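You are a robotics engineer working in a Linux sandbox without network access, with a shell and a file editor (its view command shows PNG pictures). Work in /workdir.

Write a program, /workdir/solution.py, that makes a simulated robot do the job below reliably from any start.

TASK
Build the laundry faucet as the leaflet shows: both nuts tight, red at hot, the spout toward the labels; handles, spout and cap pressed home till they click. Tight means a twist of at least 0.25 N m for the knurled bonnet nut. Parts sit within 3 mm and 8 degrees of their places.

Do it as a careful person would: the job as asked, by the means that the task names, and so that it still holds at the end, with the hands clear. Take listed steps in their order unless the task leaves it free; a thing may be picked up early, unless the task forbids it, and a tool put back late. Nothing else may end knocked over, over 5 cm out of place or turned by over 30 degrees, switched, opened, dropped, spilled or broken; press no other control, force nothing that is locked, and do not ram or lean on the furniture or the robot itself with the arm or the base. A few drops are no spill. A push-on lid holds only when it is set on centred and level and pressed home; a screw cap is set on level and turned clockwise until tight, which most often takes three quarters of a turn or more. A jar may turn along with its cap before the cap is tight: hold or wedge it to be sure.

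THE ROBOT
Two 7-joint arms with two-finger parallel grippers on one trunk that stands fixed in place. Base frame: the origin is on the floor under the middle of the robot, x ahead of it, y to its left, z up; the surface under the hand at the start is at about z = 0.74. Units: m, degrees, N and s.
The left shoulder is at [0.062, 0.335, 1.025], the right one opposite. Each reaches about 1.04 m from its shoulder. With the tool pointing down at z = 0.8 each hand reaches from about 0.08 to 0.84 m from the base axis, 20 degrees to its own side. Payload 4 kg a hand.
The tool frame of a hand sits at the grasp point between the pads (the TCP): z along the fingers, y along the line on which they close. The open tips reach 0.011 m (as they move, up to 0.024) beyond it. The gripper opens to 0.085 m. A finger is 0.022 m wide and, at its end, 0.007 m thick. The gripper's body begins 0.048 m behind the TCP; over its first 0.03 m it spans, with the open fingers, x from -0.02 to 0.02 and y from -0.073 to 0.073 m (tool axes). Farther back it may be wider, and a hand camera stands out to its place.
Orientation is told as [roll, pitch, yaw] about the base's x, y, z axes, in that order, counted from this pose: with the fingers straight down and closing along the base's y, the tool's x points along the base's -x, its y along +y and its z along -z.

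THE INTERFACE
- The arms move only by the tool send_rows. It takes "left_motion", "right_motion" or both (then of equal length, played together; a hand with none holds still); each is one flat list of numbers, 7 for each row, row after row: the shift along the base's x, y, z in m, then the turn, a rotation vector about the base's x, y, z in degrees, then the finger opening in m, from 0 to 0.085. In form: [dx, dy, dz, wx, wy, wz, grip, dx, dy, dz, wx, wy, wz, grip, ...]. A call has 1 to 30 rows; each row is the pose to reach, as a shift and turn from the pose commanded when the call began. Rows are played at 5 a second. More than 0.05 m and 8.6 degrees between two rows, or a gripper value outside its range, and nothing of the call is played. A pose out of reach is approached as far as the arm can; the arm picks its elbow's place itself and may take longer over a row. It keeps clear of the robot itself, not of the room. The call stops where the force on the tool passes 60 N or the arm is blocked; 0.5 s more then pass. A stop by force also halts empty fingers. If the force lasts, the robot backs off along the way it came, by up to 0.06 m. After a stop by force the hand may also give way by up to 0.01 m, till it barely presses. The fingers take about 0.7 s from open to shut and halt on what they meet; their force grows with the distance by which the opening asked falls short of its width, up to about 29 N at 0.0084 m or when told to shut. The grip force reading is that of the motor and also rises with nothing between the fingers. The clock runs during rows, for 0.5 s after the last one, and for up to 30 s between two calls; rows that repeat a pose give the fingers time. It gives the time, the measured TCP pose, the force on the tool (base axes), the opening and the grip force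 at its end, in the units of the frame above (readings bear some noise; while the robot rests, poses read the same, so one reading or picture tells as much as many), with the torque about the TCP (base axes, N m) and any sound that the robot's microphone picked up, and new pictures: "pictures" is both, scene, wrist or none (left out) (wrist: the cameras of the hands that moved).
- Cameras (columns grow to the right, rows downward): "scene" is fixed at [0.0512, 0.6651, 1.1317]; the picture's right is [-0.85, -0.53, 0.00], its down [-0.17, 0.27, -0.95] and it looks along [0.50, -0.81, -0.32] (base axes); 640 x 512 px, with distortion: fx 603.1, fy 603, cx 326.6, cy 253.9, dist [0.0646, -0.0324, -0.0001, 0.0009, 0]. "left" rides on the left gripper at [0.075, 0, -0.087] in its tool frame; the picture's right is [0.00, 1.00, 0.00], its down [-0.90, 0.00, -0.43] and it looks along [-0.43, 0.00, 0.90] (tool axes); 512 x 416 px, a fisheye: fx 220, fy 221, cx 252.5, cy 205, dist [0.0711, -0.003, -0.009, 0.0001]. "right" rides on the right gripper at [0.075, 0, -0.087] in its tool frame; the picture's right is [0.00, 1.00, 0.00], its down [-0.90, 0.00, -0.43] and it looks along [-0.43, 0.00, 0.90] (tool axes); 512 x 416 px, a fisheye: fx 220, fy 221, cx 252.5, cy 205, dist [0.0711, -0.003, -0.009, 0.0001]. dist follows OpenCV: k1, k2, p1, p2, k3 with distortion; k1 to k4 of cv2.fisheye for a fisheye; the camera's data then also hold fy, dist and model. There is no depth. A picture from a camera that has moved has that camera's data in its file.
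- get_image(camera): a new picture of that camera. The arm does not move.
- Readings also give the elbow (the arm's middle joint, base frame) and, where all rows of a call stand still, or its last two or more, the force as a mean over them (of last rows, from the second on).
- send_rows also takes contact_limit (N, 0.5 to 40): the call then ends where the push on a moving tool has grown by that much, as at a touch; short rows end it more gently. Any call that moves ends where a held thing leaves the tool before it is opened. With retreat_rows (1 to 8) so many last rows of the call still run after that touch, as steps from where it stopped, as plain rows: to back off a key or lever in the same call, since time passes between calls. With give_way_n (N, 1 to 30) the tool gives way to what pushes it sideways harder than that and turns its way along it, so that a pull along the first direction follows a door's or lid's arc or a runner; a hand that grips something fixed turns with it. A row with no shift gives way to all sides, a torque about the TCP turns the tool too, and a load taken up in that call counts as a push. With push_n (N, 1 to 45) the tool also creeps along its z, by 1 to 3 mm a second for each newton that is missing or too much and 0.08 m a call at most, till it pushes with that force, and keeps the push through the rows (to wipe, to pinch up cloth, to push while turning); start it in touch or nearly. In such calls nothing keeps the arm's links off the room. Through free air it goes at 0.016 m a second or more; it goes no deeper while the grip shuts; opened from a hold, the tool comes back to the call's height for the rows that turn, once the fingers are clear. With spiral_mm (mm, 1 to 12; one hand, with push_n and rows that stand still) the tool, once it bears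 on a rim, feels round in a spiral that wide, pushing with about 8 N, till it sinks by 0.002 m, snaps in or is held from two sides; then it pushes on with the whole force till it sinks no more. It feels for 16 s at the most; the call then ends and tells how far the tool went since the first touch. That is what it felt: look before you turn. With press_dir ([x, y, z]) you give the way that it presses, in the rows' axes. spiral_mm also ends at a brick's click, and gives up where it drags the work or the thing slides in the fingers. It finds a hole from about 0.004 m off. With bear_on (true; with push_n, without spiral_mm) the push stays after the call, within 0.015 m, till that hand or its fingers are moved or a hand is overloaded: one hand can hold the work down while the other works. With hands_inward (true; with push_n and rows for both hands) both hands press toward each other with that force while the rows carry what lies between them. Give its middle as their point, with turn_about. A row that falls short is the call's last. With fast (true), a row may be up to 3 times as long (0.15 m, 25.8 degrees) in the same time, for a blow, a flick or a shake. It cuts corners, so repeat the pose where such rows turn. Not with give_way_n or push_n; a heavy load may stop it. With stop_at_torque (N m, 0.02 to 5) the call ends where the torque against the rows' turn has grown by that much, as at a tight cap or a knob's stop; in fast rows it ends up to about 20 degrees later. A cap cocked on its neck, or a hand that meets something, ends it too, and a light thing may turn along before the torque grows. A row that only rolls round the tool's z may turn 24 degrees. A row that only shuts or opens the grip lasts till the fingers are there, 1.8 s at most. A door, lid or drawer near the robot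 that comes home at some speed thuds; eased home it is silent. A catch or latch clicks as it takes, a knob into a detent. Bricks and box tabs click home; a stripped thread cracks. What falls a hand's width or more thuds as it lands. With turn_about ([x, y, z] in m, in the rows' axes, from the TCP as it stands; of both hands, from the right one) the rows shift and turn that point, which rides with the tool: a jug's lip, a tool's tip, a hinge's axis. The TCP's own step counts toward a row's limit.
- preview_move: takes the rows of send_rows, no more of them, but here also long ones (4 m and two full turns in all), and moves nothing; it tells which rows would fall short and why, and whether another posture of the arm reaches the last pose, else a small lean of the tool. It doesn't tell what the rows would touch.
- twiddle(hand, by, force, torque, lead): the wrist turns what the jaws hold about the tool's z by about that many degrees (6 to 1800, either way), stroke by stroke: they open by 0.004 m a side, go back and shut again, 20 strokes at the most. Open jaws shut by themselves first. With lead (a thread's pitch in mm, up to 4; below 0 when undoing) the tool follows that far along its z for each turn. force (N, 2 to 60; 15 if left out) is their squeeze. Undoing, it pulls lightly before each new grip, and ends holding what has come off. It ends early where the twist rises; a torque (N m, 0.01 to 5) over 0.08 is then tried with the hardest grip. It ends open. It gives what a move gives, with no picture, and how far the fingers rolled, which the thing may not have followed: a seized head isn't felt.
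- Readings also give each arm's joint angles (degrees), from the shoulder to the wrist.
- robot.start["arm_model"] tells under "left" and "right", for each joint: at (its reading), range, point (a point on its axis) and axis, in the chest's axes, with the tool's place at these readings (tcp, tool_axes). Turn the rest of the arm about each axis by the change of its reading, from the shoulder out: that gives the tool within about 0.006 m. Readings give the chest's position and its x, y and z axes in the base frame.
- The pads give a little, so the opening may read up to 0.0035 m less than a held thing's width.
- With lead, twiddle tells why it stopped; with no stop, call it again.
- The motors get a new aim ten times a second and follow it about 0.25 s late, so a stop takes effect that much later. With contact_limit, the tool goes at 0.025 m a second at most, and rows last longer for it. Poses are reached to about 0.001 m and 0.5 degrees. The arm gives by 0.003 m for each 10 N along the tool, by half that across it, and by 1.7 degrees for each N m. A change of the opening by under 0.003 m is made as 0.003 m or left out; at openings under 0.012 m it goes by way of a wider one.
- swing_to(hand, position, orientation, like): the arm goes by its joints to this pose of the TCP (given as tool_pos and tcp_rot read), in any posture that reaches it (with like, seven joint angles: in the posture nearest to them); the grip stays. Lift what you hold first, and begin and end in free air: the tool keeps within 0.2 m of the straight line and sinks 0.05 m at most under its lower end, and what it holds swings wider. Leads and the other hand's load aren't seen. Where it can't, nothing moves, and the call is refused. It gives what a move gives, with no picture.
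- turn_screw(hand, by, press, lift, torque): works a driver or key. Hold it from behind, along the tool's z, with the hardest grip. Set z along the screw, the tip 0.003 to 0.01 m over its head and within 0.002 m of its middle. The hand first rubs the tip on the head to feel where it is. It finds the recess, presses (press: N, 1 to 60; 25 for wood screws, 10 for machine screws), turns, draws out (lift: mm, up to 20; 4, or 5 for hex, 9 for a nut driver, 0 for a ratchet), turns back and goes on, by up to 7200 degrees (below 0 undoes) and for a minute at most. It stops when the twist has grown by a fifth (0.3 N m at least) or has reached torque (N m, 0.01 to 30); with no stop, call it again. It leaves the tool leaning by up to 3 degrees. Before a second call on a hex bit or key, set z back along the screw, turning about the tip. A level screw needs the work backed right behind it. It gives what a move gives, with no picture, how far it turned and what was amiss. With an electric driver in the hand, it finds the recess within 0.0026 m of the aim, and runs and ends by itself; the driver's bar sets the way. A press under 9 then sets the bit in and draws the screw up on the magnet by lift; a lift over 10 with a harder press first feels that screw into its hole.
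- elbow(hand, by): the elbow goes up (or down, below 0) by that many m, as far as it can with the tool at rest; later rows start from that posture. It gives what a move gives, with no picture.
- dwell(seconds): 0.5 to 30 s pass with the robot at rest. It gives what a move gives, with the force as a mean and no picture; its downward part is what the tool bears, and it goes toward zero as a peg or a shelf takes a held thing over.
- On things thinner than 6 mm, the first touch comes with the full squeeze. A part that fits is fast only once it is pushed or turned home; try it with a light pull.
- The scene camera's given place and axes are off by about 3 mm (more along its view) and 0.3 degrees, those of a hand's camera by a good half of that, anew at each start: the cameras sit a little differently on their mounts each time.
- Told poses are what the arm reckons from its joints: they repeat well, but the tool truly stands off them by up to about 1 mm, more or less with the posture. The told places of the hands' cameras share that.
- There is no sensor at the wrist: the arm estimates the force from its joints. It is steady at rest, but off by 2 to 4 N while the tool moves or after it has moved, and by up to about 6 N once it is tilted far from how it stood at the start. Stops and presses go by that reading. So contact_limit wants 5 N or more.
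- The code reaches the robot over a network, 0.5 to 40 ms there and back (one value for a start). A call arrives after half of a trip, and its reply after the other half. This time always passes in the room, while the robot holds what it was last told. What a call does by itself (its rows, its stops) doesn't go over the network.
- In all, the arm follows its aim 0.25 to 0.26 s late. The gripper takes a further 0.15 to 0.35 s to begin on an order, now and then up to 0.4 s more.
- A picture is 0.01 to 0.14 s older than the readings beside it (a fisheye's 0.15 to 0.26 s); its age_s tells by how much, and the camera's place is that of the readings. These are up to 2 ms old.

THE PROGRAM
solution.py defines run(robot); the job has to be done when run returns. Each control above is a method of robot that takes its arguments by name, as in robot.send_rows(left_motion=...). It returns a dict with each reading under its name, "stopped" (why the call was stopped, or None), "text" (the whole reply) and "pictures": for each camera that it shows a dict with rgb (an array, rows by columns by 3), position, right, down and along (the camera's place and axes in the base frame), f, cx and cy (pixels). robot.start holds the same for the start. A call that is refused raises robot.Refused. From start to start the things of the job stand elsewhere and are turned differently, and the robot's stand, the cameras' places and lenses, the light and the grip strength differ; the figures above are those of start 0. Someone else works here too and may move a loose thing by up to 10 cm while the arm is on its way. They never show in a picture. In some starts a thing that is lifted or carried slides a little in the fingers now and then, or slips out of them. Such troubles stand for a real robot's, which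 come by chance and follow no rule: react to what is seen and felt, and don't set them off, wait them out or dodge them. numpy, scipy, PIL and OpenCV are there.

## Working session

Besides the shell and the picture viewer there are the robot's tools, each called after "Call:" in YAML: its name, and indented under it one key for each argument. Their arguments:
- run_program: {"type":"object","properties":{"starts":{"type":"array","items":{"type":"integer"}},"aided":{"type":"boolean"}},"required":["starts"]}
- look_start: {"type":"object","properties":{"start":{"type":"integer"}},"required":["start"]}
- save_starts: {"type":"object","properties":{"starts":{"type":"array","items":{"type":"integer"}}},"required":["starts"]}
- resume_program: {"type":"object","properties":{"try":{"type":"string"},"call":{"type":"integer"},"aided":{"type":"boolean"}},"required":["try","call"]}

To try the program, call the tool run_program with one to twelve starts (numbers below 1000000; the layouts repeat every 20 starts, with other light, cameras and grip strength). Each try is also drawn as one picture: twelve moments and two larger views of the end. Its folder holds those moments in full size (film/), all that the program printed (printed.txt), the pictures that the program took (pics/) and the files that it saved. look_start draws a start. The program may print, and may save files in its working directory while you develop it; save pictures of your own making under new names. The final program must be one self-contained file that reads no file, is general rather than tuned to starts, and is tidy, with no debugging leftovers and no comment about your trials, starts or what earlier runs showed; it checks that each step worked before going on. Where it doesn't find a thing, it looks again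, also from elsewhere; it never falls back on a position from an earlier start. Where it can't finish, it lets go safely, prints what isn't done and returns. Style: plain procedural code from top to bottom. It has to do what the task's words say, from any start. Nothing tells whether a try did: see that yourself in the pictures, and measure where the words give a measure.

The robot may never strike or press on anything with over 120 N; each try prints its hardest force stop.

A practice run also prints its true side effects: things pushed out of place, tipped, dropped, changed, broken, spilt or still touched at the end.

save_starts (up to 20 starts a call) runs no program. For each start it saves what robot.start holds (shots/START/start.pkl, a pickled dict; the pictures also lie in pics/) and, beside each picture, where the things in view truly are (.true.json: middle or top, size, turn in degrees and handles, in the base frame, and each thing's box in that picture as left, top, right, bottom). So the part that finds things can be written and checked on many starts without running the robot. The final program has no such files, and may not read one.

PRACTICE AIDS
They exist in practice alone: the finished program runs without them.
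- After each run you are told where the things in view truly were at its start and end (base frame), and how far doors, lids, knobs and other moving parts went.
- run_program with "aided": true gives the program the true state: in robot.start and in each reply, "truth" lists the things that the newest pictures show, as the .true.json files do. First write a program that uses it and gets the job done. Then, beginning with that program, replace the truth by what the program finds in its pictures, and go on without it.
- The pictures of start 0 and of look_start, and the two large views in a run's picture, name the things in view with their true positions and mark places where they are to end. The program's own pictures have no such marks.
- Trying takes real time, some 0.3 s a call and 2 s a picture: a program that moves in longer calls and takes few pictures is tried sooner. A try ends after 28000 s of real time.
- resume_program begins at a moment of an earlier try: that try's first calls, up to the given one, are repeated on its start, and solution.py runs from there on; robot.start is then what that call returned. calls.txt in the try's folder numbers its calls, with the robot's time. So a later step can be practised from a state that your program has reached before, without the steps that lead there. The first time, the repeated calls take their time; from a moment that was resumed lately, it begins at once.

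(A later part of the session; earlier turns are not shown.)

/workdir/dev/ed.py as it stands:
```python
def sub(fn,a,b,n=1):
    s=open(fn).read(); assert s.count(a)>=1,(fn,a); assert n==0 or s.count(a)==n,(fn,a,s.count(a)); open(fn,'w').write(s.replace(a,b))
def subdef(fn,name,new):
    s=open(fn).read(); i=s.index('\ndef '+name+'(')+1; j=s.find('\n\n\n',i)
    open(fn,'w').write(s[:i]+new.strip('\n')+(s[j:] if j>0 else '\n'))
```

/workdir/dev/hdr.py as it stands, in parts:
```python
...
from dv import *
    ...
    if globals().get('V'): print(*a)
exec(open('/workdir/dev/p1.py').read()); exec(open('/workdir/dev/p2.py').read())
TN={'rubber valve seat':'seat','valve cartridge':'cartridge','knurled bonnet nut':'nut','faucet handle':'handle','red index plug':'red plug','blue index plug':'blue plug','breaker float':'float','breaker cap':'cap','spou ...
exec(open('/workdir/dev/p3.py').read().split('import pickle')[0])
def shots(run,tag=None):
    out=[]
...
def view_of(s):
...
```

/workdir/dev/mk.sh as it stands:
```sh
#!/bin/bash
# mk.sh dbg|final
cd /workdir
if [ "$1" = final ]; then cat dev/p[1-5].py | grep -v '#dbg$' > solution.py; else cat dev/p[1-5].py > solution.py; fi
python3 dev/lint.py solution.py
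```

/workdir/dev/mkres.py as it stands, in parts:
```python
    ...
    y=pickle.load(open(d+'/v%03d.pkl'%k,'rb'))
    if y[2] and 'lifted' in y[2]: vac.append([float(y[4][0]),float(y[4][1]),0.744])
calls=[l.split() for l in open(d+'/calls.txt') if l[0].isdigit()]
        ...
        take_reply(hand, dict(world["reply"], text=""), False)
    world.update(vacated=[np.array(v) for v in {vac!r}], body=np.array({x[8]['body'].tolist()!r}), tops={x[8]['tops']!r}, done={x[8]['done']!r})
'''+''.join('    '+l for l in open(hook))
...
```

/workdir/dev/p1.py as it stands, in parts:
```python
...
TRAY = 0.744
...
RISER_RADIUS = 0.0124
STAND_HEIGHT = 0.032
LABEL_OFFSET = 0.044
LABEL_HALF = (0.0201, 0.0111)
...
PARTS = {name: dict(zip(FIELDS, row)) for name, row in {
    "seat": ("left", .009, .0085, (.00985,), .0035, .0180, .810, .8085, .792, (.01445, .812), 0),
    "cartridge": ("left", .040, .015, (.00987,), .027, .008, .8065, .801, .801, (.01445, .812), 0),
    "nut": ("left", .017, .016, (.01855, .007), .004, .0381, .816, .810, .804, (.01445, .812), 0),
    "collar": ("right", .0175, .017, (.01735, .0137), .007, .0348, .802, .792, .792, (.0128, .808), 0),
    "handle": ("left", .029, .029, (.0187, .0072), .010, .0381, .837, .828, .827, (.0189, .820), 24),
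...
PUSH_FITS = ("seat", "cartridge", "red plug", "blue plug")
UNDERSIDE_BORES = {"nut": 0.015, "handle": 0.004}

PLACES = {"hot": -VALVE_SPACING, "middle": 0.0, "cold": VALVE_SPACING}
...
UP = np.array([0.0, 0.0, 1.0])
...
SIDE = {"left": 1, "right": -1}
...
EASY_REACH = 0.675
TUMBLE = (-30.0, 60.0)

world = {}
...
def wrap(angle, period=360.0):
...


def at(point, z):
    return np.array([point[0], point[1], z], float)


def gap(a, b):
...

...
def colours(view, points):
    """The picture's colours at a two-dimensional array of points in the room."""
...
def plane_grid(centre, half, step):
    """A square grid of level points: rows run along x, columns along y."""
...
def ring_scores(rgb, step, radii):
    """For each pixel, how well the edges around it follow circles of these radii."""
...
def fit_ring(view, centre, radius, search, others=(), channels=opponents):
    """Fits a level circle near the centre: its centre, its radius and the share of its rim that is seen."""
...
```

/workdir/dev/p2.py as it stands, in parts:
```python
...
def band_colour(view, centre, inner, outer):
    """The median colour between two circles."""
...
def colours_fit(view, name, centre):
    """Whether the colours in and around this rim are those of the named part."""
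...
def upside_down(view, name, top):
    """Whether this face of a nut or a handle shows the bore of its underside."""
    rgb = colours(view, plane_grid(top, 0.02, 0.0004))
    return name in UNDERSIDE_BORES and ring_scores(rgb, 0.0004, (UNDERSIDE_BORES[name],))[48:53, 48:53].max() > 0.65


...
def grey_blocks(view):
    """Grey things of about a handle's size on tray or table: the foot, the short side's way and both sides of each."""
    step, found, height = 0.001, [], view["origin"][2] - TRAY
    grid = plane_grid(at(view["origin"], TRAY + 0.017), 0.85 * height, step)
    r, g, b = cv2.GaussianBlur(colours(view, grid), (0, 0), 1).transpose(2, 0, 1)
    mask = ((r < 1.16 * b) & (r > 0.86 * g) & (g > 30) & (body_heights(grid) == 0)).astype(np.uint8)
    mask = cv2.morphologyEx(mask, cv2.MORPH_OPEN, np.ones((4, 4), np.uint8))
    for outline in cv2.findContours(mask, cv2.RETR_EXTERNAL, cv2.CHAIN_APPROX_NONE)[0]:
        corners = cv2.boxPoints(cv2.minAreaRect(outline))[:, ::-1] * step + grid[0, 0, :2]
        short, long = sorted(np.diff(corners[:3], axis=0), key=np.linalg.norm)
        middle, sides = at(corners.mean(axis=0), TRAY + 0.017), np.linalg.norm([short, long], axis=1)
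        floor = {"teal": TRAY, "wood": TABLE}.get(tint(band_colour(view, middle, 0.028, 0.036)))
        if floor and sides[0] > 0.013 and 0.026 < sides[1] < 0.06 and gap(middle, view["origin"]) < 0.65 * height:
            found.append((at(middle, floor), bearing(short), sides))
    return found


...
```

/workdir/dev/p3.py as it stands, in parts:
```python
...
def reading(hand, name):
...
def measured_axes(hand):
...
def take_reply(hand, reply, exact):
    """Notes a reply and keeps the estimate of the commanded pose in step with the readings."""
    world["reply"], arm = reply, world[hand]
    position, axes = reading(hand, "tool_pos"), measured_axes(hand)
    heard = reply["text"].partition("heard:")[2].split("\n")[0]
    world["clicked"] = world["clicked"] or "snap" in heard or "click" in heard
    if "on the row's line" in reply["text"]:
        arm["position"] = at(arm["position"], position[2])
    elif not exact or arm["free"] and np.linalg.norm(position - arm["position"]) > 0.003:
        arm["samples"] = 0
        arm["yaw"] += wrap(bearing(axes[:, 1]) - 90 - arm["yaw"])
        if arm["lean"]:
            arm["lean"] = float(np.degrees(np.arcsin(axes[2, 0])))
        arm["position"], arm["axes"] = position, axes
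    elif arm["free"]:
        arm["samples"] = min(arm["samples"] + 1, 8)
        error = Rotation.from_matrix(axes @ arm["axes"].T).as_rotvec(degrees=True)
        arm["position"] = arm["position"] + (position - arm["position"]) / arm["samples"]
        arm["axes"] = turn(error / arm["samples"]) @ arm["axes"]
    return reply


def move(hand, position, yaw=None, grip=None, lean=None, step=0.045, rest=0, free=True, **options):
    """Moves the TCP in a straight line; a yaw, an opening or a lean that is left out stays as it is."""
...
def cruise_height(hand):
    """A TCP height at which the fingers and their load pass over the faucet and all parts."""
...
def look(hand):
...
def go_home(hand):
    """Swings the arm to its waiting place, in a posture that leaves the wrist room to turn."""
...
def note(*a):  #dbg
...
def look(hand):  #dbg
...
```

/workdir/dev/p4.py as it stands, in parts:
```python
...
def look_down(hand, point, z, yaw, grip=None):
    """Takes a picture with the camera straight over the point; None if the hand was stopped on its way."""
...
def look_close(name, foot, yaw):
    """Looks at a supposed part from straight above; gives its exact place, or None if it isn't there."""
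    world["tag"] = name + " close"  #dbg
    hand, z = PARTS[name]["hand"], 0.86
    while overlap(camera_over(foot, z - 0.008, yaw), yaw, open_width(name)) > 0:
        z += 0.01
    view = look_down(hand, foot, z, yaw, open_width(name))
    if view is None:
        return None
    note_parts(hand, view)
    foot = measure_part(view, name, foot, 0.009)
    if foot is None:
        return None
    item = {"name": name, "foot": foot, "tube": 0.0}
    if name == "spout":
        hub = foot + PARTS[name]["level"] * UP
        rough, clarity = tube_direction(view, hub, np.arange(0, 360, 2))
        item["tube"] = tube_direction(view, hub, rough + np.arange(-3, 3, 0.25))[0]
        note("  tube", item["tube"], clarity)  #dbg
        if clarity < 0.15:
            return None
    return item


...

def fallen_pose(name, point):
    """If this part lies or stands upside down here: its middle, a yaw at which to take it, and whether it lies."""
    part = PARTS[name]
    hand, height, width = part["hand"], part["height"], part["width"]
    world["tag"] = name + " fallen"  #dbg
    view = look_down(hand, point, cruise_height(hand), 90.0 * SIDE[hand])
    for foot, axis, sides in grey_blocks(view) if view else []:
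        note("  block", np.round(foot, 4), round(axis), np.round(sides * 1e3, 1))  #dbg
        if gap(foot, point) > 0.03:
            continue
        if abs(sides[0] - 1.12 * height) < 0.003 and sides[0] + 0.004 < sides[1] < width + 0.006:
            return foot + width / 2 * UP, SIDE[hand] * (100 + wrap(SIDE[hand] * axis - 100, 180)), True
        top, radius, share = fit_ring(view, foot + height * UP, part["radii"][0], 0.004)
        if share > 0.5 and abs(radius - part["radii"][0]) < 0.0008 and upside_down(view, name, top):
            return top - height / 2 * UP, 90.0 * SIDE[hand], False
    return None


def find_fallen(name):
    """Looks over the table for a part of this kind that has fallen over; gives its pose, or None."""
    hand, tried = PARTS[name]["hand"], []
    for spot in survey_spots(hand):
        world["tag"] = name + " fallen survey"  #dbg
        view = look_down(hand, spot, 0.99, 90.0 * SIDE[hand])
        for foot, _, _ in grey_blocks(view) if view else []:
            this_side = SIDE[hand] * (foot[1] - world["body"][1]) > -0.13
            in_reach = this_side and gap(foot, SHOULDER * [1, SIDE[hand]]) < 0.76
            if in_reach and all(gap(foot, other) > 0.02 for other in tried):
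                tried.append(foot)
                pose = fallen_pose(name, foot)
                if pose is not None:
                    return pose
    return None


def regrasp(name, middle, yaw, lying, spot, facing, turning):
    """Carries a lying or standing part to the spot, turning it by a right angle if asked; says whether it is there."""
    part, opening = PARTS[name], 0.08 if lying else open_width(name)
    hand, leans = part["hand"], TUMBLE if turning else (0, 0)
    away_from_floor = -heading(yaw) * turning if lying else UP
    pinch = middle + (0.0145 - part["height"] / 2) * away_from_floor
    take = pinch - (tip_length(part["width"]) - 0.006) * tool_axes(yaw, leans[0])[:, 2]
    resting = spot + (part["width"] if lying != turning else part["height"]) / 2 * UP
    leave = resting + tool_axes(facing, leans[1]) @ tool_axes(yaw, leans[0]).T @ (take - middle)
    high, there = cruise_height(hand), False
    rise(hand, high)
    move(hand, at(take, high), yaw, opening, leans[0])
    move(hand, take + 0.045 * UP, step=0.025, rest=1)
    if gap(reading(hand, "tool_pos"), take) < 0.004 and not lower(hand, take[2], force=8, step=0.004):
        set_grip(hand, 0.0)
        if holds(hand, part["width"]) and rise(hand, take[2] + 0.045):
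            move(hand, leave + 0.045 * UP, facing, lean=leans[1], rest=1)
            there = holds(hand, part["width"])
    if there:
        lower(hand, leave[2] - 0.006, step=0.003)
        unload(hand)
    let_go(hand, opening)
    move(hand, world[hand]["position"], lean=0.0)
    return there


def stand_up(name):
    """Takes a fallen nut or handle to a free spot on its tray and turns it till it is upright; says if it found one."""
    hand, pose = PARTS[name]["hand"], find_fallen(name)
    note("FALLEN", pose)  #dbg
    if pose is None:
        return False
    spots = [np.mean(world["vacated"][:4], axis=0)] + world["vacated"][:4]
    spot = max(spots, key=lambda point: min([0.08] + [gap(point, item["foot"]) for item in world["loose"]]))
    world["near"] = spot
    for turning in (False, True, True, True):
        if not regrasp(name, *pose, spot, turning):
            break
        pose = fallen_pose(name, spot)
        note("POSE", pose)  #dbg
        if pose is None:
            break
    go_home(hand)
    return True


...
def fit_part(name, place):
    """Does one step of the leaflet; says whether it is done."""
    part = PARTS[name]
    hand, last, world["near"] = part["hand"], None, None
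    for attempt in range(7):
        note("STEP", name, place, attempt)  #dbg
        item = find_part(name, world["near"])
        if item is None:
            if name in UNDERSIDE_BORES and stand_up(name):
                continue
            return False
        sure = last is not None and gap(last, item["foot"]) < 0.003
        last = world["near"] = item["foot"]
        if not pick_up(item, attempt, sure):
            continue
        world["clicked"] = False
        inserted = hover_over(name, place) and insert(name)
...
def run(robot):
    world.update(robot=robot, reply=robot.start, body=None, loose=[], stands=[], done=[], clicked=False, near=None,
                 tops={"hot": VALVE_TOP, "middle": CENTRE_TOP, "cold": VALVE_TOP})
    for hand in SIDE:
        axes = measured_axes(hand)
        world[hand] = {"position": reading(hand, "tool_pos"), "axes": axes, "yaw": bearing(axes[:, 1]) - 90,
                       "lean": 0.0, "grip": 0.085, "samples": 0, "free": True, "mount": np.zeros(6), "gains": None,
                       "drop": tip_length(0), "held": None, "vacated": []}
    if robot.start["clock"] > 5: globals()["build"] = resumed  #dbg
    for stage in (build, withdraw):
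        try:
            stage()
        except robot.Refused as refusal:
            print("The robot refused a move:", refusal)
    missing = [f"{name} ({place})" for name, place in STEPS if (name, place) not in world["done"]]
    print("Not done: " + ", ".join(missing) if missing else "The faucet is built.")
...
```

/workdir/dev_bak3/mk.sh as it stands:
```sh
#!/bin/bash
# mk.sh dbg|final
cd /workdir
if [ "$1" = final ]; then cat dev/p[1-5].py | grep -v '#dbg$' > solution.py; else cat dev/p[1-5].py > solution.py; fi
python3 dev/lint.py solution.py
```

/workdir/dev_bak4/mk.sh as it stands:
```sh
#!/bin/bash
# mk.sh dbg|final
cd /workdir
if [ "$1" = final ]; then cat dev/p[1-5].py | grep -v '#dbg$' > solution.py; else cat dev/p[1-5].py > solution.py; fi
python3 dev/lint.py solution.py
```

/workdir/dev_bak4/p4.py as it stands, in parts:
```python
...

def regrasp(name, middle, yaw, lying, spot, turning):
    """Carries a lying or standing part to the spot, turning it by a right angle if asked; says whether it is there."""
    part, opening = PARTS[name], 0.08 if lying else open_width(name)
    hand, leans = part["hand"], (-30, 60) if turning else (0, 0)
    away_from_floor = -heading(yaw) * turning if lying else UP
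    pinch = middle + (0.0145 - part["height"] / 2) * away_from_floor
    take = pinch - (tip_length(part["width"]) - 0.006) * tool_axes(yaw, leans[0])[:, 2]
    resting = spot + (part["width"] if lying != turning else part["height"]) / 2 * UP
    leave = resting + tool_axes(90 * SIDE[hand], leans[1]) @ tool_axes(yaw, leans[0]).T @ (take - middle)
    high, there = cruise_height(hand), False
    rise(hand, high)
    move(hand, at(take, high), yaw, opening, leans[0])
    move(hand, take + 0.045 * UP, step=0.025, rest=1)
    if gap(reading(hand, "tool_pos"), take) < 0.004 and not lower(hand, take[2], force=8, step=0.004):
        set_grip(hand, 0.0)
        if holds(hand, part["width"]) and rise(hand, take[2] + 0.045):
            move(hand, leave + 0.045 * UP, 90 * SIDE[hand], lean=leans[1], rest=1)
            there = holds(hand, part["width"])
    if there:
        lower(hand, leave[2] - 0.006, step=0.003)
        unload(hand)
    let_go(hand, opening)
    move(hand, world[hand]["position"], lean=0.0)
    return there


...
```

View /workdir/dev/o.png

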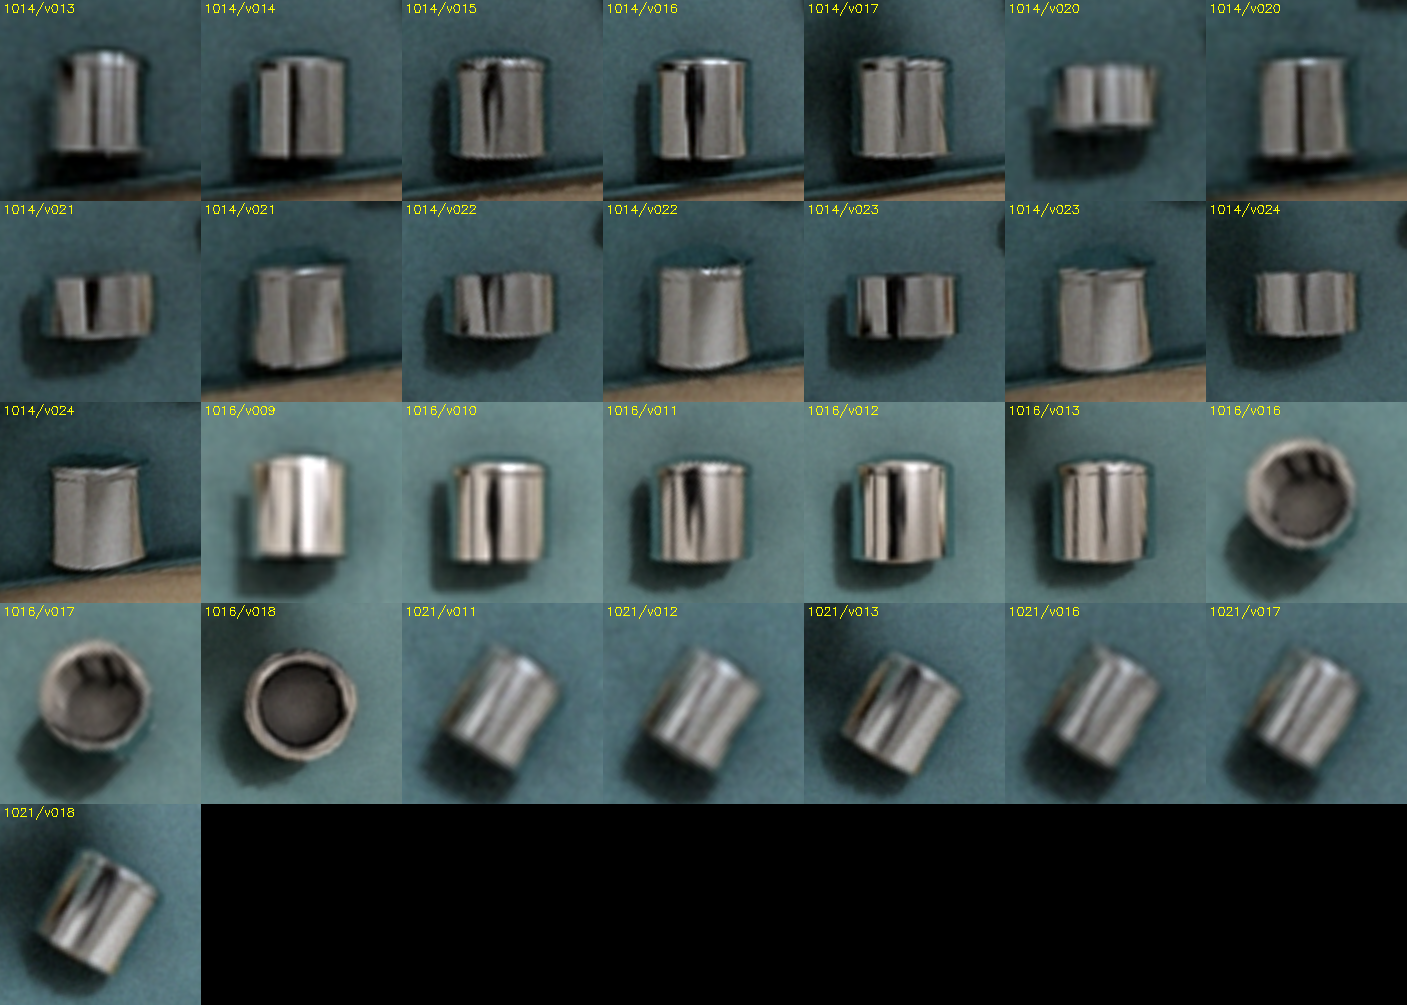

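```bash
cd /workdir; cat > dev/h7.py <<'EOF'
def staged():
    from PIL import Image
    for h in SIDE: go_home(h)
    move("left",np.array([0.40,0.25,1.03]),-0.0+90,lean=-50); Image.fromarray(look("left")["picture"]["rgb"]).save("left_side.png"); move("left",np.array([0.40,0.34,1.03]),90,lean=0); go_home("left")
    hand="right"
    for x,y in ((0.53,-0.19),(0.57,-0.19),(0.62,-0.19),(0.70,-0.19),(0.53,-0.36),(0.57,-0.36),(0.62,-0.36),(0.57,-0.27)):
        move(hand,np.array([x,y,0.92]),-180,0.03,0); move(hand,np.array([x,y,0.87]))
        out=[]
        for lean in (-30,-10,10,25,35,45,0):
            r=move(hand,np.array([x,y,0.87]),lean=lean)
            out.append((lean,round(float(np.degrees(np.arcsin(measured_axes(hand)[2,0])))),np.round(reading(hand,"elbow"),2).tolist()))
            if reading(hand,"elbow")[1]<-0.56: break
        print(x,y,out,r["right_joint angles"]); move(hand,np.array([x,y,0.92]),lean=0); go_home(hand)
    hand="left"
    for x,y in ((0.40,0.2),(0.53,0.34)):
        move(hand,np.array([x,y,0.92]),90,0.03,0); move(hand,np.array([x,y,0.87])); out=[]
        for lean in (-30,10,35,60,0):
            r=move(hand,np.array([x,y,0.87]),lean=lean)
            out.append((lean,round(float(np.degrees(np.arcsin(measured_axes(hand)[2,0])))),np.round(reading(hand,"elbow"),2).tolist()))
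        print(x,y,out); go_home(hand)
build=staged
EOF
sed 's/$/  #dbg/' dev/h7.py > dev/p5.py; dev/mk.sh dbg
```

```text
unused top: []
run UNDEFINED {'resumed'}
staged UNDEFINED {'Image'}
1268 lines; long: []
```

Call:
run_program:
  starts: [1014]
  aided: true

```text
start 1014: the program ran to its end; ended at 199 s after 120 calls; force stops 0; side effects: none; picture: runs/036_start1014/film.png
truly, at the start (base frame, m): faucet body middle [0.521, -0.016, 0.776], turned 104.0 degrees; rubber valve seat middle [0.433, 0.299, 0.748], turned -94.0 degrees; valve cartridge middle [0.498, 0.295, 0.764], turned -94.0 degrees; red index plug middle [0.438, -0.253, 0.752], turned -82.0 degrees; rubber valve seat middle [0.427, 0.215, 0.748], turned -94.0 degrees; valve cartridge middle [0.492, 0.21, 0.764], turned -94.0 degrees; blue index plug middle [0.446, -0.312, 0.752], turned -82.0 degrees; spout collar middle [0.643, -0.235, 0.753], turned -82.0 degrees; breaker float middle [0.573, -0.244, 0.755], turned -82.0 degrees; knurled bonnet nut middle [0.566, 0.29, 0.752], turned -94.0 degrees; faucet handle middle [0.641, 0.284, 0.758], turned -94.0 degrees; knurled bonnet nut middle [0.56, 0.205, 0.752], turned -94.0 degrees; faucet handle middle [0.635, 0.2, 0.758], turned -94.0 degrees; swing spout middle [0.589, -0.373, 0.786], turned -82.0 degrees; breaker cap middle [0.506, -0.269, 0.76], turned -82.0 degrees; teal valve tray middle [0.535, 0.257, 0.746], turned -94.0 degrees
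truly, at the end (base frame, m): faucet body middle [0.521, -0.016, 0.776], turned 104.0 degrees; rubber valve seat middle [0.433, 0.299, 0.748], turned -94.0 degrees; valve cartridge middle [0.498, 0.295, 0.764], turned -94.0 degrees; red index plug middle [0.438, -0.253, 0.752], turned -82.0 degrees; rubber valve seat middle [0.427, 0.215, 0.748], turned -94.0 degrees; valve cartridge middle [0.492, 0.21, 0.764], turned -94.0 degrees; blue index plug middle [0.446, -0.312, 0.752], turned -82.0 degrees; spout collar middle [0.643, -0.235, 0.753], turned -82.0 degrees; breaker float middle [0.573, -0.244, 0.755], turned -82.0 degrees; knurled bonnet nut middle [0.566, 0.29, 0.752], turned -94.0 degrees; faucet handle middle [0.641, 0.284, 0.758], turned -94.0 degrees; knurled bonnet nut middle [0.56, 0.205, 0.752], turned -94.0 degrees; faucet handle middle [0.635, 0.2, 0.758], turned -94.0 degrees; swing spout middle [0.589, -0.373, 0.786], turned -82.0 degrees; breaker cap middle [0.506, -0.269, 0.76], turned -82.0 degrees; teal spout tray middle [0.552, -0.308, 0.757], turned -82.0 degrees
 (0, 0, [0.29, -0.25, 1.37])] [19.9, 34.8, 5.1, 92.5, -3.2, 53.0, -13.7]
0.57 -0.19 [(-30, -30, [0.43, -0.26, 1.22]), (-10, -10, [0.35, -0.26, 1.32]), (10, 10, [0.28, -0.26, 1.37]), (25, 25, [0.24, -0.24, 1.39]), (35, 35, [0.22, -0.19, 1.39]), (45, 45, [0.21, -0.14, 1.37]), (0, 0, [0.32, -0.27, 1.35])] [13.6, 39.0, -2.6, 84.3, 1.8, 56.5, -16.7]
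0.62 -0.19 [(-30, -28, [0.46, -0.25, 1.15]), (-10, -11, [0.38, -0.24, 1.28]), (10, 9, [0.31, -0.23, 1.35]), (25, 25, [0.27, -0.21, 1.37]), (35, 35, [0.25, -0.2, 1.38]), (45, 45, [0.25, -0.17, 1.36]), (0, 0, [0.35, -0.24, 1.32])] [18.1, 45.2, 8.0, 71.7, -6.3, 64.0, -9.4]
0.7 -0.19 [(-30, -12, [0.46, -0.26, 1.12]), (-10, 2, [0.39, -0.24, 1.27]), (10, 19, [0.33, -0.22, 1.33]), (25, 32, [0.3, -0.21, 1.35]), (35, 41, [0.3, -0.2, 1.35]), (45, 50, [0.3, -0.18, 1.34]), (0, 4, [0.38, -0.24, 1.28])] [16.6, 52.5, 9.2, 56.6, -6.9, 66.9, -8.6]
0.53 -0.36 [(-30, -30, [0.4, -0.32, 1.27]), (-10, -10, [0.33, -0.32, 1.35]), (10, 10, [0.26, -0.32, 1.4]), (25, 25, [0.22, -0.34, 1.41]), (35, 35, [0.22, -0.39, 1.41]), (45, 45, [0.25, -0.43, 1.39]), (0, 0, [0.29, -0.33, 1.38])] [1.6, 32.7, 8.4, 96.9, -6.0, 50.8, 9.4]
0.57 -0.36 [(-30, -30, [0.43, -0.33, 1.23]), (-10, -10, [0.35, -0.32, 1.33]), (10, 10, [0.28, -0.33, 1.38]), (25, 25, [0.25, -0.34, 1.4]), (35, 35, [0.24, -0.38, 1.4]), (45, 45, [0.26, -0.42, 1.38]), (0, 0, [0.31, -0.33, 1.36])] [0.7, 37.0, 7.2, 88.3, -5.6, 55.0, 7.9]
0.62 -0.36 [(-30, -30, [0.46, -0.34, 1.16]), (-10, -10, [0.38, -0.32, 1.29]), (10, 10, [0.32, -0.32, 1.36]), (25, 25, [0.28, -0.32, 1.38]), (35, 35, [0.27, -0.37, 1.39]), (45, 45, [0.28, -0.42, 1.37]), (0, 0, [0.35, -0.32, 1.33])] [2.6, 42.9, 10.9, 76.8, -8.6, 61.1, 9.5]
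0.57 -0.27 [(-30, -30, [0.42, -0.29, 1.23]), (-10, -10, [0.35, -0.28, 1.33]), (10, 10, [0.28, -0.28, 1.38]), (25, 25, [0.25, -0.28, 1.4]), (35, 35, [0.24, -0.27, 1.4]), (45, 45, [0.26, -0.26, 1.39]), (0, 0, [0.31, -0.29, 1.36])] [11.0, 37.3, 7.4, 87.9, -5.8, 55.1, -1.8]
0.4 0.2 [(-30, -30, [0.25, 0.19, 1.37]), (10, 10, [0.22, 0.34, 1.42]), (35, 35, [0.24, 0.46, 1.38]), (60, 60, [0.26, 0.61, 1.27]), (0, 0, [0.21, 0.28, 1.42])]
0.53 0.34 [(-30, -30, [0.3, 0.22, 1.35]), (10, 10, [0.29, 0.39, 1.37]), (35, 35, [0.3, 0.5, 1.33]), (60, 60, [0.31, 0.59, 1.25]), (0, 0, [0.29, 0.35, 1.38])]
Not done: seat (hot), seat (cold), cartridge (hot), cartridge (cold), nut (hot), nut (cold), collar (middle), handle (hot), handle (cold), red plug (hot), blue plug (cold), spout (middle), float (middle), cap (middle)
```

View /workdir/runs/036_start1014/left_side.png

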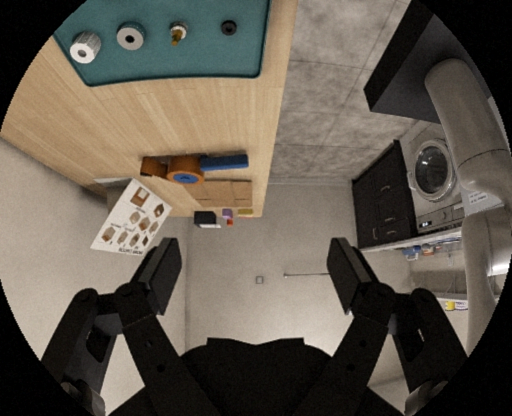

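```bash
cd /workdir; cat runs/036_start1014/printed.txt | head -2 | cut -c1-330; grep -l "leant" runs/*/log.txt
```

```text
0.53 -0.19 [(-30, -30, [0.4, -0.25, 1.26]), (-10, -10, [0.32, -0.25, 1.34]), (10, 10, [0.25, -0.24, 1.39]), (25, 25, [0.21, -0.23, 1.4]), (35, 35, [0.19, -0.19, 1.4]), (45, 45, [0.19, -0.14, 1.38]), (0, 0, [0.29, -0.25, 1.37])] [19.9, 34.8, 5.1, 92.5, -3.2, 53.0, -13.7]
0.57 -0.19 [(-30, -30, [0.43, -0.26, 1.22]), (-10, -10, [0.35, -0.26, 1.32]), (10, 10, [0.28, -0.26, 1.37]), (25, 25, [0.24, -0.24, 1.39]), (35, 35, [0.22, -0.19, 1.39]), (45, 45, [0.21, -0.14, 1.37]), (0, 0, [0.32, -0.27, 1.35])] [13.6, 39.0, -2.6, 84.3, 1.8, 56.5, -16.7]
runs/035_start1022/log.txt
```

```bash
cd /workdir; grep -h "block" runs/02[5-9]*/log.txt runs/030*/log.txt | awk '{print $(NF-1),$NF}' | tr '\n' ' '; echo; cat > dev/t_w4.py <<'EOF'
exec(open('/workdir/dev/hdr.py').read())
from PIL import Image
R=np.arange(.0105,.0145,.0004); up=[];dn=[]; ims=[]
def feats(v,c):
    rgb=colours(v,plane_grid(c,0.02,0.0004))
    sc=[ring_scores(rgb,0.0004,(r,))[47:54,47:54].max() for r in R]
    b=lambda a,z: band_colour(v,c,a,z).mean()
    return np.array(sc+[b(.002,.006)/b(.0135,.0148), b(.008,.0105)/b(.0135,.0148), b(.008,.0105)/b(.02,.03)])
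for s in shots('0','cap close'):
    if 'body' not in s: continue
    v=view_of(s); c0=at(v['origin'],TRAY+.026); c,r,sh=fit_ring(v,c0,.015,.009)
    if sh<.4 or abs(r-.015)>.0012 or not colours_fit(v,'cap',c): continue
    n=int(s['fn'][-7:-4]); inv='034_start1016' in s['fn'] and n>105
    if '035_start1014' in s['fn']: continue
    (dn if inv else up).append(feats(v,c))
    if inv or len(up)%4==0: ims.append(colours(v,plane_grid(c,0.02,0.0003)).astype(np.uint8))
for s in shots('035_start1016','stage cap 1'):
    v=view_of(s); t=[t for t in s['truth'] if t['name']=='breaker cap'][0]
    for z in (.026,.032):
        c,r,sh=fit_ring(v,at(t['centre'],TRAY+z),.015,.009); print(s['fn'][-8:],z,round(gap(c,v['origin']),3),round(r*1e3,2),round(sh,2),np.round(feats(v,c),2))
np.set_printoptions(precision=2,suppress=True,linewidth=200)
print(R*1e3,len(up)); print('up max',np.max(up,0)); print('up med',np.median(up,0)); print('up min',np.min(up,0)); print(np.array(dn))
while len(ims)%10: ims.append(ims[0]*0)
Image.fromarray(np.vstack([np.hstack(ims[i:i+10]) for i in range(0,len(ims),10)])).save('/workdir/dev/o.png')
EOF
python3 dev/t_w4.py
```

```text
[32.9 40.1] [33. 41.] [41. 42.] [33. 42.] 42. ] [23. 38.] [40.7 41.1] [42. 46.] [29.5 31.8] [37. 37.] [37. 42.] [40.7 40.7] [19.5 36.2] [48.1 52.3] [41.6 49.8] [41.1 45.9] [20.1 34.4] [42. 45.] [42. 47.] [37.5 38.2] [20. 33.] [43. 47.] [42. 48.] [38.2 38.2] [36. 37.] [43. 47.] [43. 48.] [37. 38.] [20. 34.] [42. 46.] [42. 47.] [37.5 37.5] [36. 37.] [44. 59.] [37. 42.] [41.1 41.1] [36.8 38.2] [50. 56.] [41.1 41.1] [41.5 46.1] [37.5 38.2] [43. 46.] [41.1 49.2] [41.1 45.6] [36. 37.] [43. 46.] [43. 47.] [38.2 38.2] [36. 37.] [42. 46.] [43. 46.] [37. 38.] [20. 30.] [33.6 55.3] [20.4 40.4] [23. 40.] [41.4 46.5] [34.1 41.5] [43. 47.] [37.5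 37.5] [40. 43.] [41. 41.] [36. 37.] [41. 42.] [43.8 44.5] 47. ] [34.2 41.6] [37. 37.] [38. 39.] [33. 41.] [37. 37.] [38.5 38.5] [40. 41.] [36. 37.] [37.5 38.2] [32. 41.] [37. 37.] [37. 38.] [40. 41.] [41. 42.] [41.4 47.1] [37. 38.] [47. 53.] [37. 42.] [41.1 41.1] [37. 37.] [45. 51.] [43.1 44.5] [41.6 49.6] [36. 37.] [37. 37.] [42.7 49.2] 46. ] [31. 37.] 38. ] [36. 37.] [36. 38.] [37. 37.] [21. 36.] [36. 37.] [36.1 37.5] [40. 41.] [37.5 38.2] [37. 37.] [40. 41.] [36. 37.] [37.5 38.2] [32. 41.] [36. 37.] [38. 38.] [40.8 41.7] [40.7 41.1] [41. 47.] [37. 37.] [31.6 33.2] [36. 42.] [40.7 41.1] [21.7 34.2] 53. ] [41.4 46.5] [44.1 47.8] [19.8 33.6] [38.5 38.5] [20. 34.] [37. 38.] [36. 37.] [37. 42.] [35.3 41.3] [37. 37.] [38.9 38.9] [33. 40.] [37. 37.] [37. 39.] [41. 41.] [37. 37.] [38. 39.] [32. 41.] [37. 37.] [37. 40.] [41. 42.] [42. 42.] [41. 47.] [38.5 38.5] [48.2 51.6] [38. 42.] [41. 42.] [36. 39.] [46. 51.] [41. 47.] [42.4 50.9] [37. 39.] [37. 37.] [41.7 51.3] [40. 47.] [34. 37.] [37. 38.] 
v014.pkl 0.026 0.076 15.62 0.76 [0.27 0.36 0.46 0.53 0.59 0.67 0.69 0.68 0.72 0.74 0.43 0.54 0.67]
v014.pkl 0.032 0.074 15.29 0.73 [0.34 0.44 0.51 0.56 0.65 0.7  0.69 0.71 0.75 0.76 0.43 0.53 0.66]
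v015.pkl 0.026 0.075 14.67 0.48 [0.28 0.34 0.37 0.41 0.54 0.66 0.72 0.7  0.72 0.76 0.56 0.62 0.66]
v015.pkl 0.032 0.073 15.42 0.82 [0.33 0.42 0.51 0.58 0.67 0.75 0.75 0.72 0.76 0.78 0.45 0.51 0.63]
v016.pkl 0.026 0.065 14.73 0.56 [0.33 0.32 0.41 0.51 0.56 0.6  0.66 0.65 0.72 0.76 0.64 0.65 0.61]
v016.pkl 0.032 0.063 15.32 0.62 [0.33 0.4  0.5  0.57 0.62 0.72 0.72 0.72 0.76 0.78 0.53 0.52 0.58]
v017.pkl 0.026 0.064 14.84 0.56 [0.21 0.29 0.42 0.51 0.55 0.56 0.64 0.66 0.7  0.76 0.69 0.77 0.67]
v017.pkl 0.032 0.062 14.48 0.59 [0.25 0.38 0.5  0.55 0.54 0.63 0.66 0.69 0.76 0.78 0.67 0.74 0.66]
v018.pkl 0.026 0.002 15.88 0.7 [0.63 0.72 0.76 0.8  0.9  0.9  0.83 0.78 0.77 0.77 0.52 0.32 0.38]
v018.pkl 0.032 0.001 14.52 0.57 [0.72 0.77 0.81 0.9  0.91 0.83 0.76 0.8  0.8  0.8  0.54 0.32 0.35]
[10.5 10.9 11.3 11.7 12.1 12.5 12.9 13.3 13.7 14.1] 97
up max [0.48 0.47 0.65 0.78 0.82 0.83 0.79 0.72 0.72 0.76 0.96 1.12 1.73]
up med [0.11 0.05 0.05 0.09 0.16 0.25 0.32 0.39 0.47 0.65 0.79 1.07 1.57]
up min [ 0.04 -0.    0.01  0.04  0.08  0.18  0.27  0.34  0.44  0.55  0.64  0.53  0.51]
[[0.65 0.66 0.8  0.84 0.85 0.86 0.81 0.77 0.81 0.8  0.48 0.33 0.38]
 [0.68 0.73 0.76 0.82 0.94 0.95 0.89 0.8  0.82 0.84 0.53 0.33 0.38]
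 [0.63 0.65 0.73 0.8  0.92 0.93 0.84 0.8  0.81 0.82 0.71 0.46 0.38]
 [0.63 0.69 0.81 0.85 0.89 0.89 0.82 0.77 0.8  0.79 0.47 0.31 0.37]
 [0.65 0.71 0.77 0.84 0.94 0.95 0.88 0.78 0.81 0.85 0.53 0.32 0.36]
 [0.59 0.66 0.81 0.83 0.88 0.88 0.81 0.79 0.77 0.8  0.49 0.31 0.37]
 [0.62 0.7  0.75 0.77 0.88 0.86 0.79 0.77 0.8  0.81 0.72 0.48 0.39]
 [0.58 0.65 0.8  0.83 0.88 0.89 0.82 0.78 0.81 0.8  0.48 0.32 0.38]]
```

View /workdir/dev/o.png

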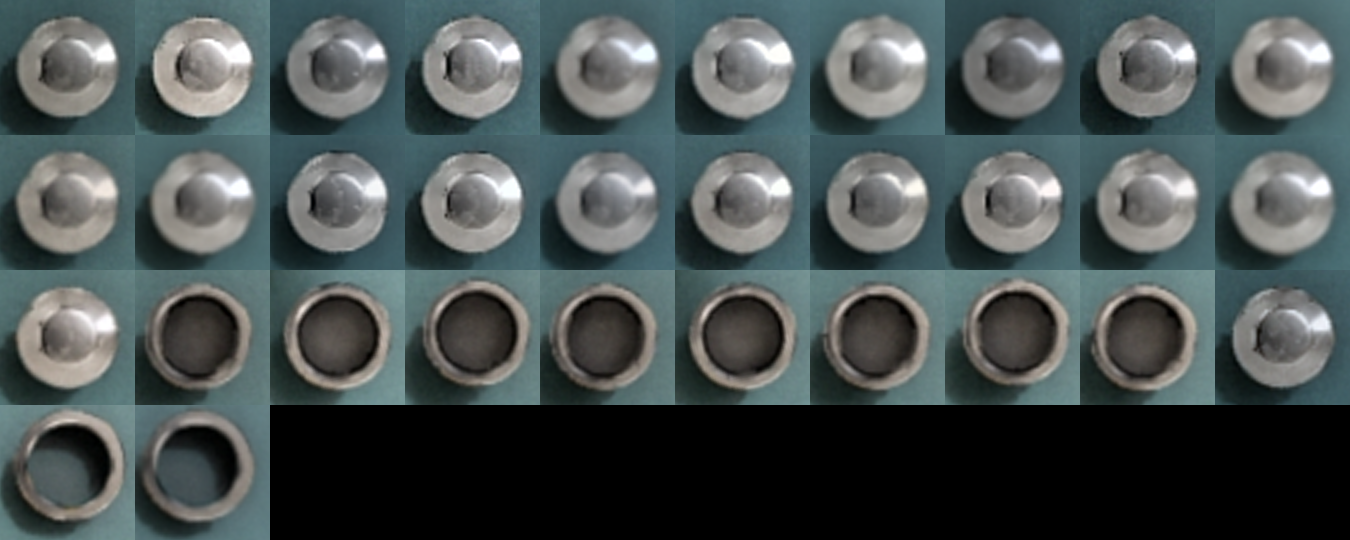

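```bash
cd /workdir; cp dev_bak4/p2.py dev/p2.py; cp dev_bak4/p3.py dev/p3.py; python3 - <<'EOF'
exec(open('dev/ed.py').read())
f='dev/p1.py'
sub(f,'STAND_HEIGHT = 0.032\n','')
sub(f,'TUMBLE = (-30.0, 60.0)','LEANING_REACH = 0.57')
sub(f,'''UNDERSIDE_BORES = {"nut": 0.015, "handle": 0.004}
''','''UNDERSIDE_BORES = {"nut": 0.015, "handle": 0.004, "cap": 0.012}

# Per part that can be stood up again: the hand's yaw for it, and its lean before and after (the right arm leans
# only toward the trunk, which keeps its elbow off the wall); how long and how wide the part looks when it lies.
TUMBLES = {
    "nut": {"yaw": 90.0, "leans": (-30, 60), "length": (.016, .0235), "width": (.027, .044)},
    "handle": {"yaw": 90.0, "leans": (-30, 60), "length": (.0295, .0355), "width": (.038, .044)},
    "collar": {"yaw": -180.0, "leans": (0, 45), "length": (.017, .023), "width": (.024, .038)},
    "cap": {"yaw": -180.0, "leans": (-30, 45), "length": (.029, .035), "width": (.020, .0285)},
}
''')
f='dev/p2.py'
sub(f,'Whether this face of a nut or a handle shows','Whether this face of the part shows')
sub(f,'0.026 < sides[1] < 0.06','0.023 < sides[1] < 0.06')
f='dev/p3.py'
sub(f,'''    if "on the row's line" in reply["text"]:
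        arm["position"] = at(arm["position"], position[2])
    elif not exact or arm["free"] and np.linalg.norm(position - arm["position"]) > 0.003:
''','''    error = Rotation.from_matrix(axes @ arm["axes"].T).as_rotvec(degrees=True)
    astray = np.linalg.norm(position - arm["position"]) > 0.003 or np.linalg.norm(error) > 3
    if "on the row's line" in reply["text"]:
        arm["position"] = at(arm["position"], position[2])
    elif not exact or arm["free"] and astray:
''')
sub(f,'''        arm["samples"] = min(arm["samples"] + 1, 8)
        error = Rotation.from_matrix(axes @ arm["axes"].T).as_rotvec(degrees=True)
''','''        arm["samples"] = min(arm["samples"] + 1, 8)
''')
f='dev/p4.py'
sub(f,'''    if name == "spout":
        world["stands"] = [dict(item, foot=foot + (STAND_HEIGHT - part["height"]) * UP)]
    elif attempt == 0 or not world[hand]["vacated"]:
''','''    if attempt == 0 and name != "spout":
''')
sub(f,' stands=[],','')
subdef(f,'fallen_pose','''
def fallen_pose(name, point):
    """If this part lies or stands upside down here: its middle, a yaw at which to take it, and whether it lies."""
    part, tumble = PARTS[name], TUMBLES[name]
    hand, outer = part["hand"], part["radii"][0]
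    world["tag"] = name + " fallen"  #dbg
    view = look_down(hand, point, cruise_height(hand), 90.0 * SIDE[hand])
    if view is None:
        return None
    top, radius, share = fit_ring(view, point + part["height"] * UP, outer, 0.015)
    note("  ring", np.round(top, 4), round(radius * 1e3, 1), round(share, 2), upside_down(view, name, top))  #dbg
    if share > 0.4 and abs(radius - outer) < 0.0012 and upside_down(view, name, top):
        return top - part["height"] / 2 * UP, tumble["yaw"], False
    handy = tumble["yaw"] + 10 * SIDE[hand]
    for foot, way, sides in grey_blocks(view):
        note("  block", np.round(foot, 4), round(way), np.round(sides * 1e3, 1))  #dbg
        for axis, (length, width) in ((way, sides), (way + 90, sides[::-1])):
            if gap(foot, point) < 0.03 and within(length, tumble["length"]) and within(width, tumble["width"]):
                return foot + part["width"] / 2 * UP, handy + wrap(axis - handy, 180), True
    return None
''')
sub('dev/p1.py','''def at(point, z):''','''def within(value, limits):
    return limits[0] < value < limits[1]


def at(point, z):''')
sub(f,'''        for foot, _, _ in grey_blocks(view) if view else []:
            this_side''','''        rings = [item["foot"] for item in world["loose"] if item["name"] == name]
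        for foot in rings + [block[0] for block in (grey_blocks(view) if view else [])]:
            this_side''')
sub(f,'def regrasp(name, middle, yaw, lying, spot, facing, turning):','def regrasp(name, middle, yaw, lying, spot, turning):')
sub(f,'''    hand, leans = part["hand"], TUMBLE if turning else (0, 0)
''','''    hand, facing, leans = part["hand"], TUMBLES[name]["yaw"], TUMBLES[name]["leans"] if turning else (0, 0)
''')
sub(f,'turning it by a right angle if asked','tipping it onto its next side if asked')
sub(f,'Carries a lying or standing part to the spot','Carries a fallen part to the spot')
subdef(f,'stand_up','''
def tumbling_spot(hand):
    """A place on the hand's tray, cleared of its part, where the arm has room to lean."""
    vacated = world[hand]["vacated"]
    if hand == "right":
        return min(vacated, key=lambda point: abs(point[0] - LEANING_REACH))
    return max([np.mean(vacated[:4], axis=0)] + vacated[:4],
               key=lambda point: min([0.08] + [gap(point, item["foot"]) for item in world["loose"]]))


def stand_up(name):
    """Takes a fallen part to a free spot on its tray and tips it till it is upright; says whether it found one."""
    hand = PARTS[name]["hand"]
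    pose = find_fallen(name) if world[hand]["vacated"] else None
    note("FALLEN", pose)  #dbg
    if pose is None:
        return False
    world["loose"] = [item for item in world["loose"] if gap(item["foot"], pose[0]) > 0.02]
    spot = world["near"] = tumbling_spot(hand)
    for turning in (False, True, True, True):
        if not regrasp(name, *pose, spot, turning):
            break
        pose = fallen_pose(name, spot)
        note("POSE", pose)  #dbg
        if pose is None:
            break
    go_home(hand)
    return True
''')
sub(f,'if name in UNDERSIDE_BORES and stand_up(name)','if name in TUMBLES and stand_up(name)')
s=open('dev/mkres.py').read()
s=s.replace('''vac.append([float(y[4][0]),float(y[4][1]),0.744])''','''vac.append([y[3],float(y[4][0]),float(y[4][1]),0.744]) if 'spout' not in y[2] else 0''')
s=s.replace('''world.update(vacated=[np.array(v) for v in {vac!r}], body''','''for v in {vac!r}: world[v[0]]["vacated"].append(np.array(v[1:]))
    world.update(body''')
open('dev/mkres.py','w').write(s)
EOF
cat > dev/h8.py <<'EOF'
print(fit_part("cap","middle"))
EOF
python3 dev/mkres.py 034_start1016 cap middle dev/h8.py; dev/mk.sh dbg; awk '$2>765 && $2<785' runs/034_start1016/calls.txt
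```

```text
034_start1016 call 418 t 767.1
unused top: []
1277 lines; long: []
415 765.1 s send_rows
416 765.8 s send_rows
417 767.1 s send_rows
418 767.1 s get_image
419 769.3 s send_rows
420 770.8 s send_rows
421 770.8 s get_image
422 771.9 s send_rows
423 772.8 s send_rows
424 774.7 s send_rows
425 774.7 s get_image
426 776.7 s send_rows
427 778.5 s send_rows
428 778.5 s get_image
429 779.8 s send_rows
430 781.0 s send_rows
431 781.7 s send_rows
432 783.2 s send_rows
433 783.2 s get_image
434 784.3 s send_rows
```

Call:
resume_program:
  try: "034_start1016"
  call: 431

```text
start 1016: the program ran to its end; ended at 958 s after 121 calls; force stops 0; side effects: none; picture: runs/037_start1016/film.png
truly, at the start (base frame, m): faucet body middle [0.623, -0.052, 0.776], turned -97.0 degrees; rubber valve seat middle [0.465, 0.315, 0.748], turned -95.0 degrees; valve cartridge middle [0.53, 0.309, 0.764], turned -95.0 degrees; red index plug middle [0.438, -0.293, 0.752], turned -87.0 degrees; rubber valve seat middle [0.457, 0.231, 0.748], turned -95.0 degrees; valve cartridge middle [0.522, 0.225, 0.764], turned -95.0 degrees; blue index plug middle [0.441, -0.353, 0.752], turned -87.0 degrees; spout collar middle [0.643, -0.293, 0.753], turned -87.0 degrees; breaker float middle [0.573, -0.296, 0.755], turned -87.0 degrees; knurled bonnet nut middle [0.598, 0.303, 0.752], turned -95.0 degrees; faucet handle middle [0.672, 0.296, 0.758], turned -95.0 degrees; knurled bonnet nut middle [0.59, 0.218, 0.752], turned -95.0 degrees; faucet handle middle [0.665, 0.211, 0.758], turned -95.0 degrees; swing spout middle [0.578, -0.426, 0.786], turned -87.0 degrees; breaker cap middle [0.504, -0.315, 0.76], turned -87.0 degrees; teal valve tray middle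 [0.567, 0.271, 0.746], turned -95.0 degrees
truly, at the end (base frame, m): faucet body middle [0.599, -0.035, 0.776], turned -93.0 degrees; rubber valve seat middle [0.601, 0.016, 0.796], turned -100.0 degrees; valve cartridge middle [0.601, 0.015, 0.821], turned -99.0 degrees; red index plug middle [0.601, 0.016, 0.857], turned -91.0 degrees; rubber valve seat middle [0.596, -0.086, 0.796], turned -100.0 degrees; valve cartridge middle [0.597, -0.086, 0.821], turned -99.0 degrees; blue index plug middle [0.597, -0.086, 0.857], turned -90.0 degrees; spout collar middle [0.599, -0.035, 0.801], turned -90.0 degrees; breaker float middle [0.599, -0.035, 0.874], turned -90.0 degrees; knurled bonnet nut middle [0.596, -0.086, 0.812], turned -136.0 degrees; faucet handle middle [0.597, -0.086, 0.842], turned -99.0 degrees; knurled bonnet nut middle [0.601, 0.016, 0.812], turned -131.0 degrees; faucet handle middle [0.601, 0.015, 0.842], turned -100.0 degrees; swing spout middle [0.537, -0.032, 0.834], turned -93.0 degrees; breaker cap middle [0.599, -0.035, 0.878], turned -49.0 degrees; teal spout tray middle [0.545, -0.357, 0.757], turned -87.0 degrees
True
Not done: cap (middle)
```

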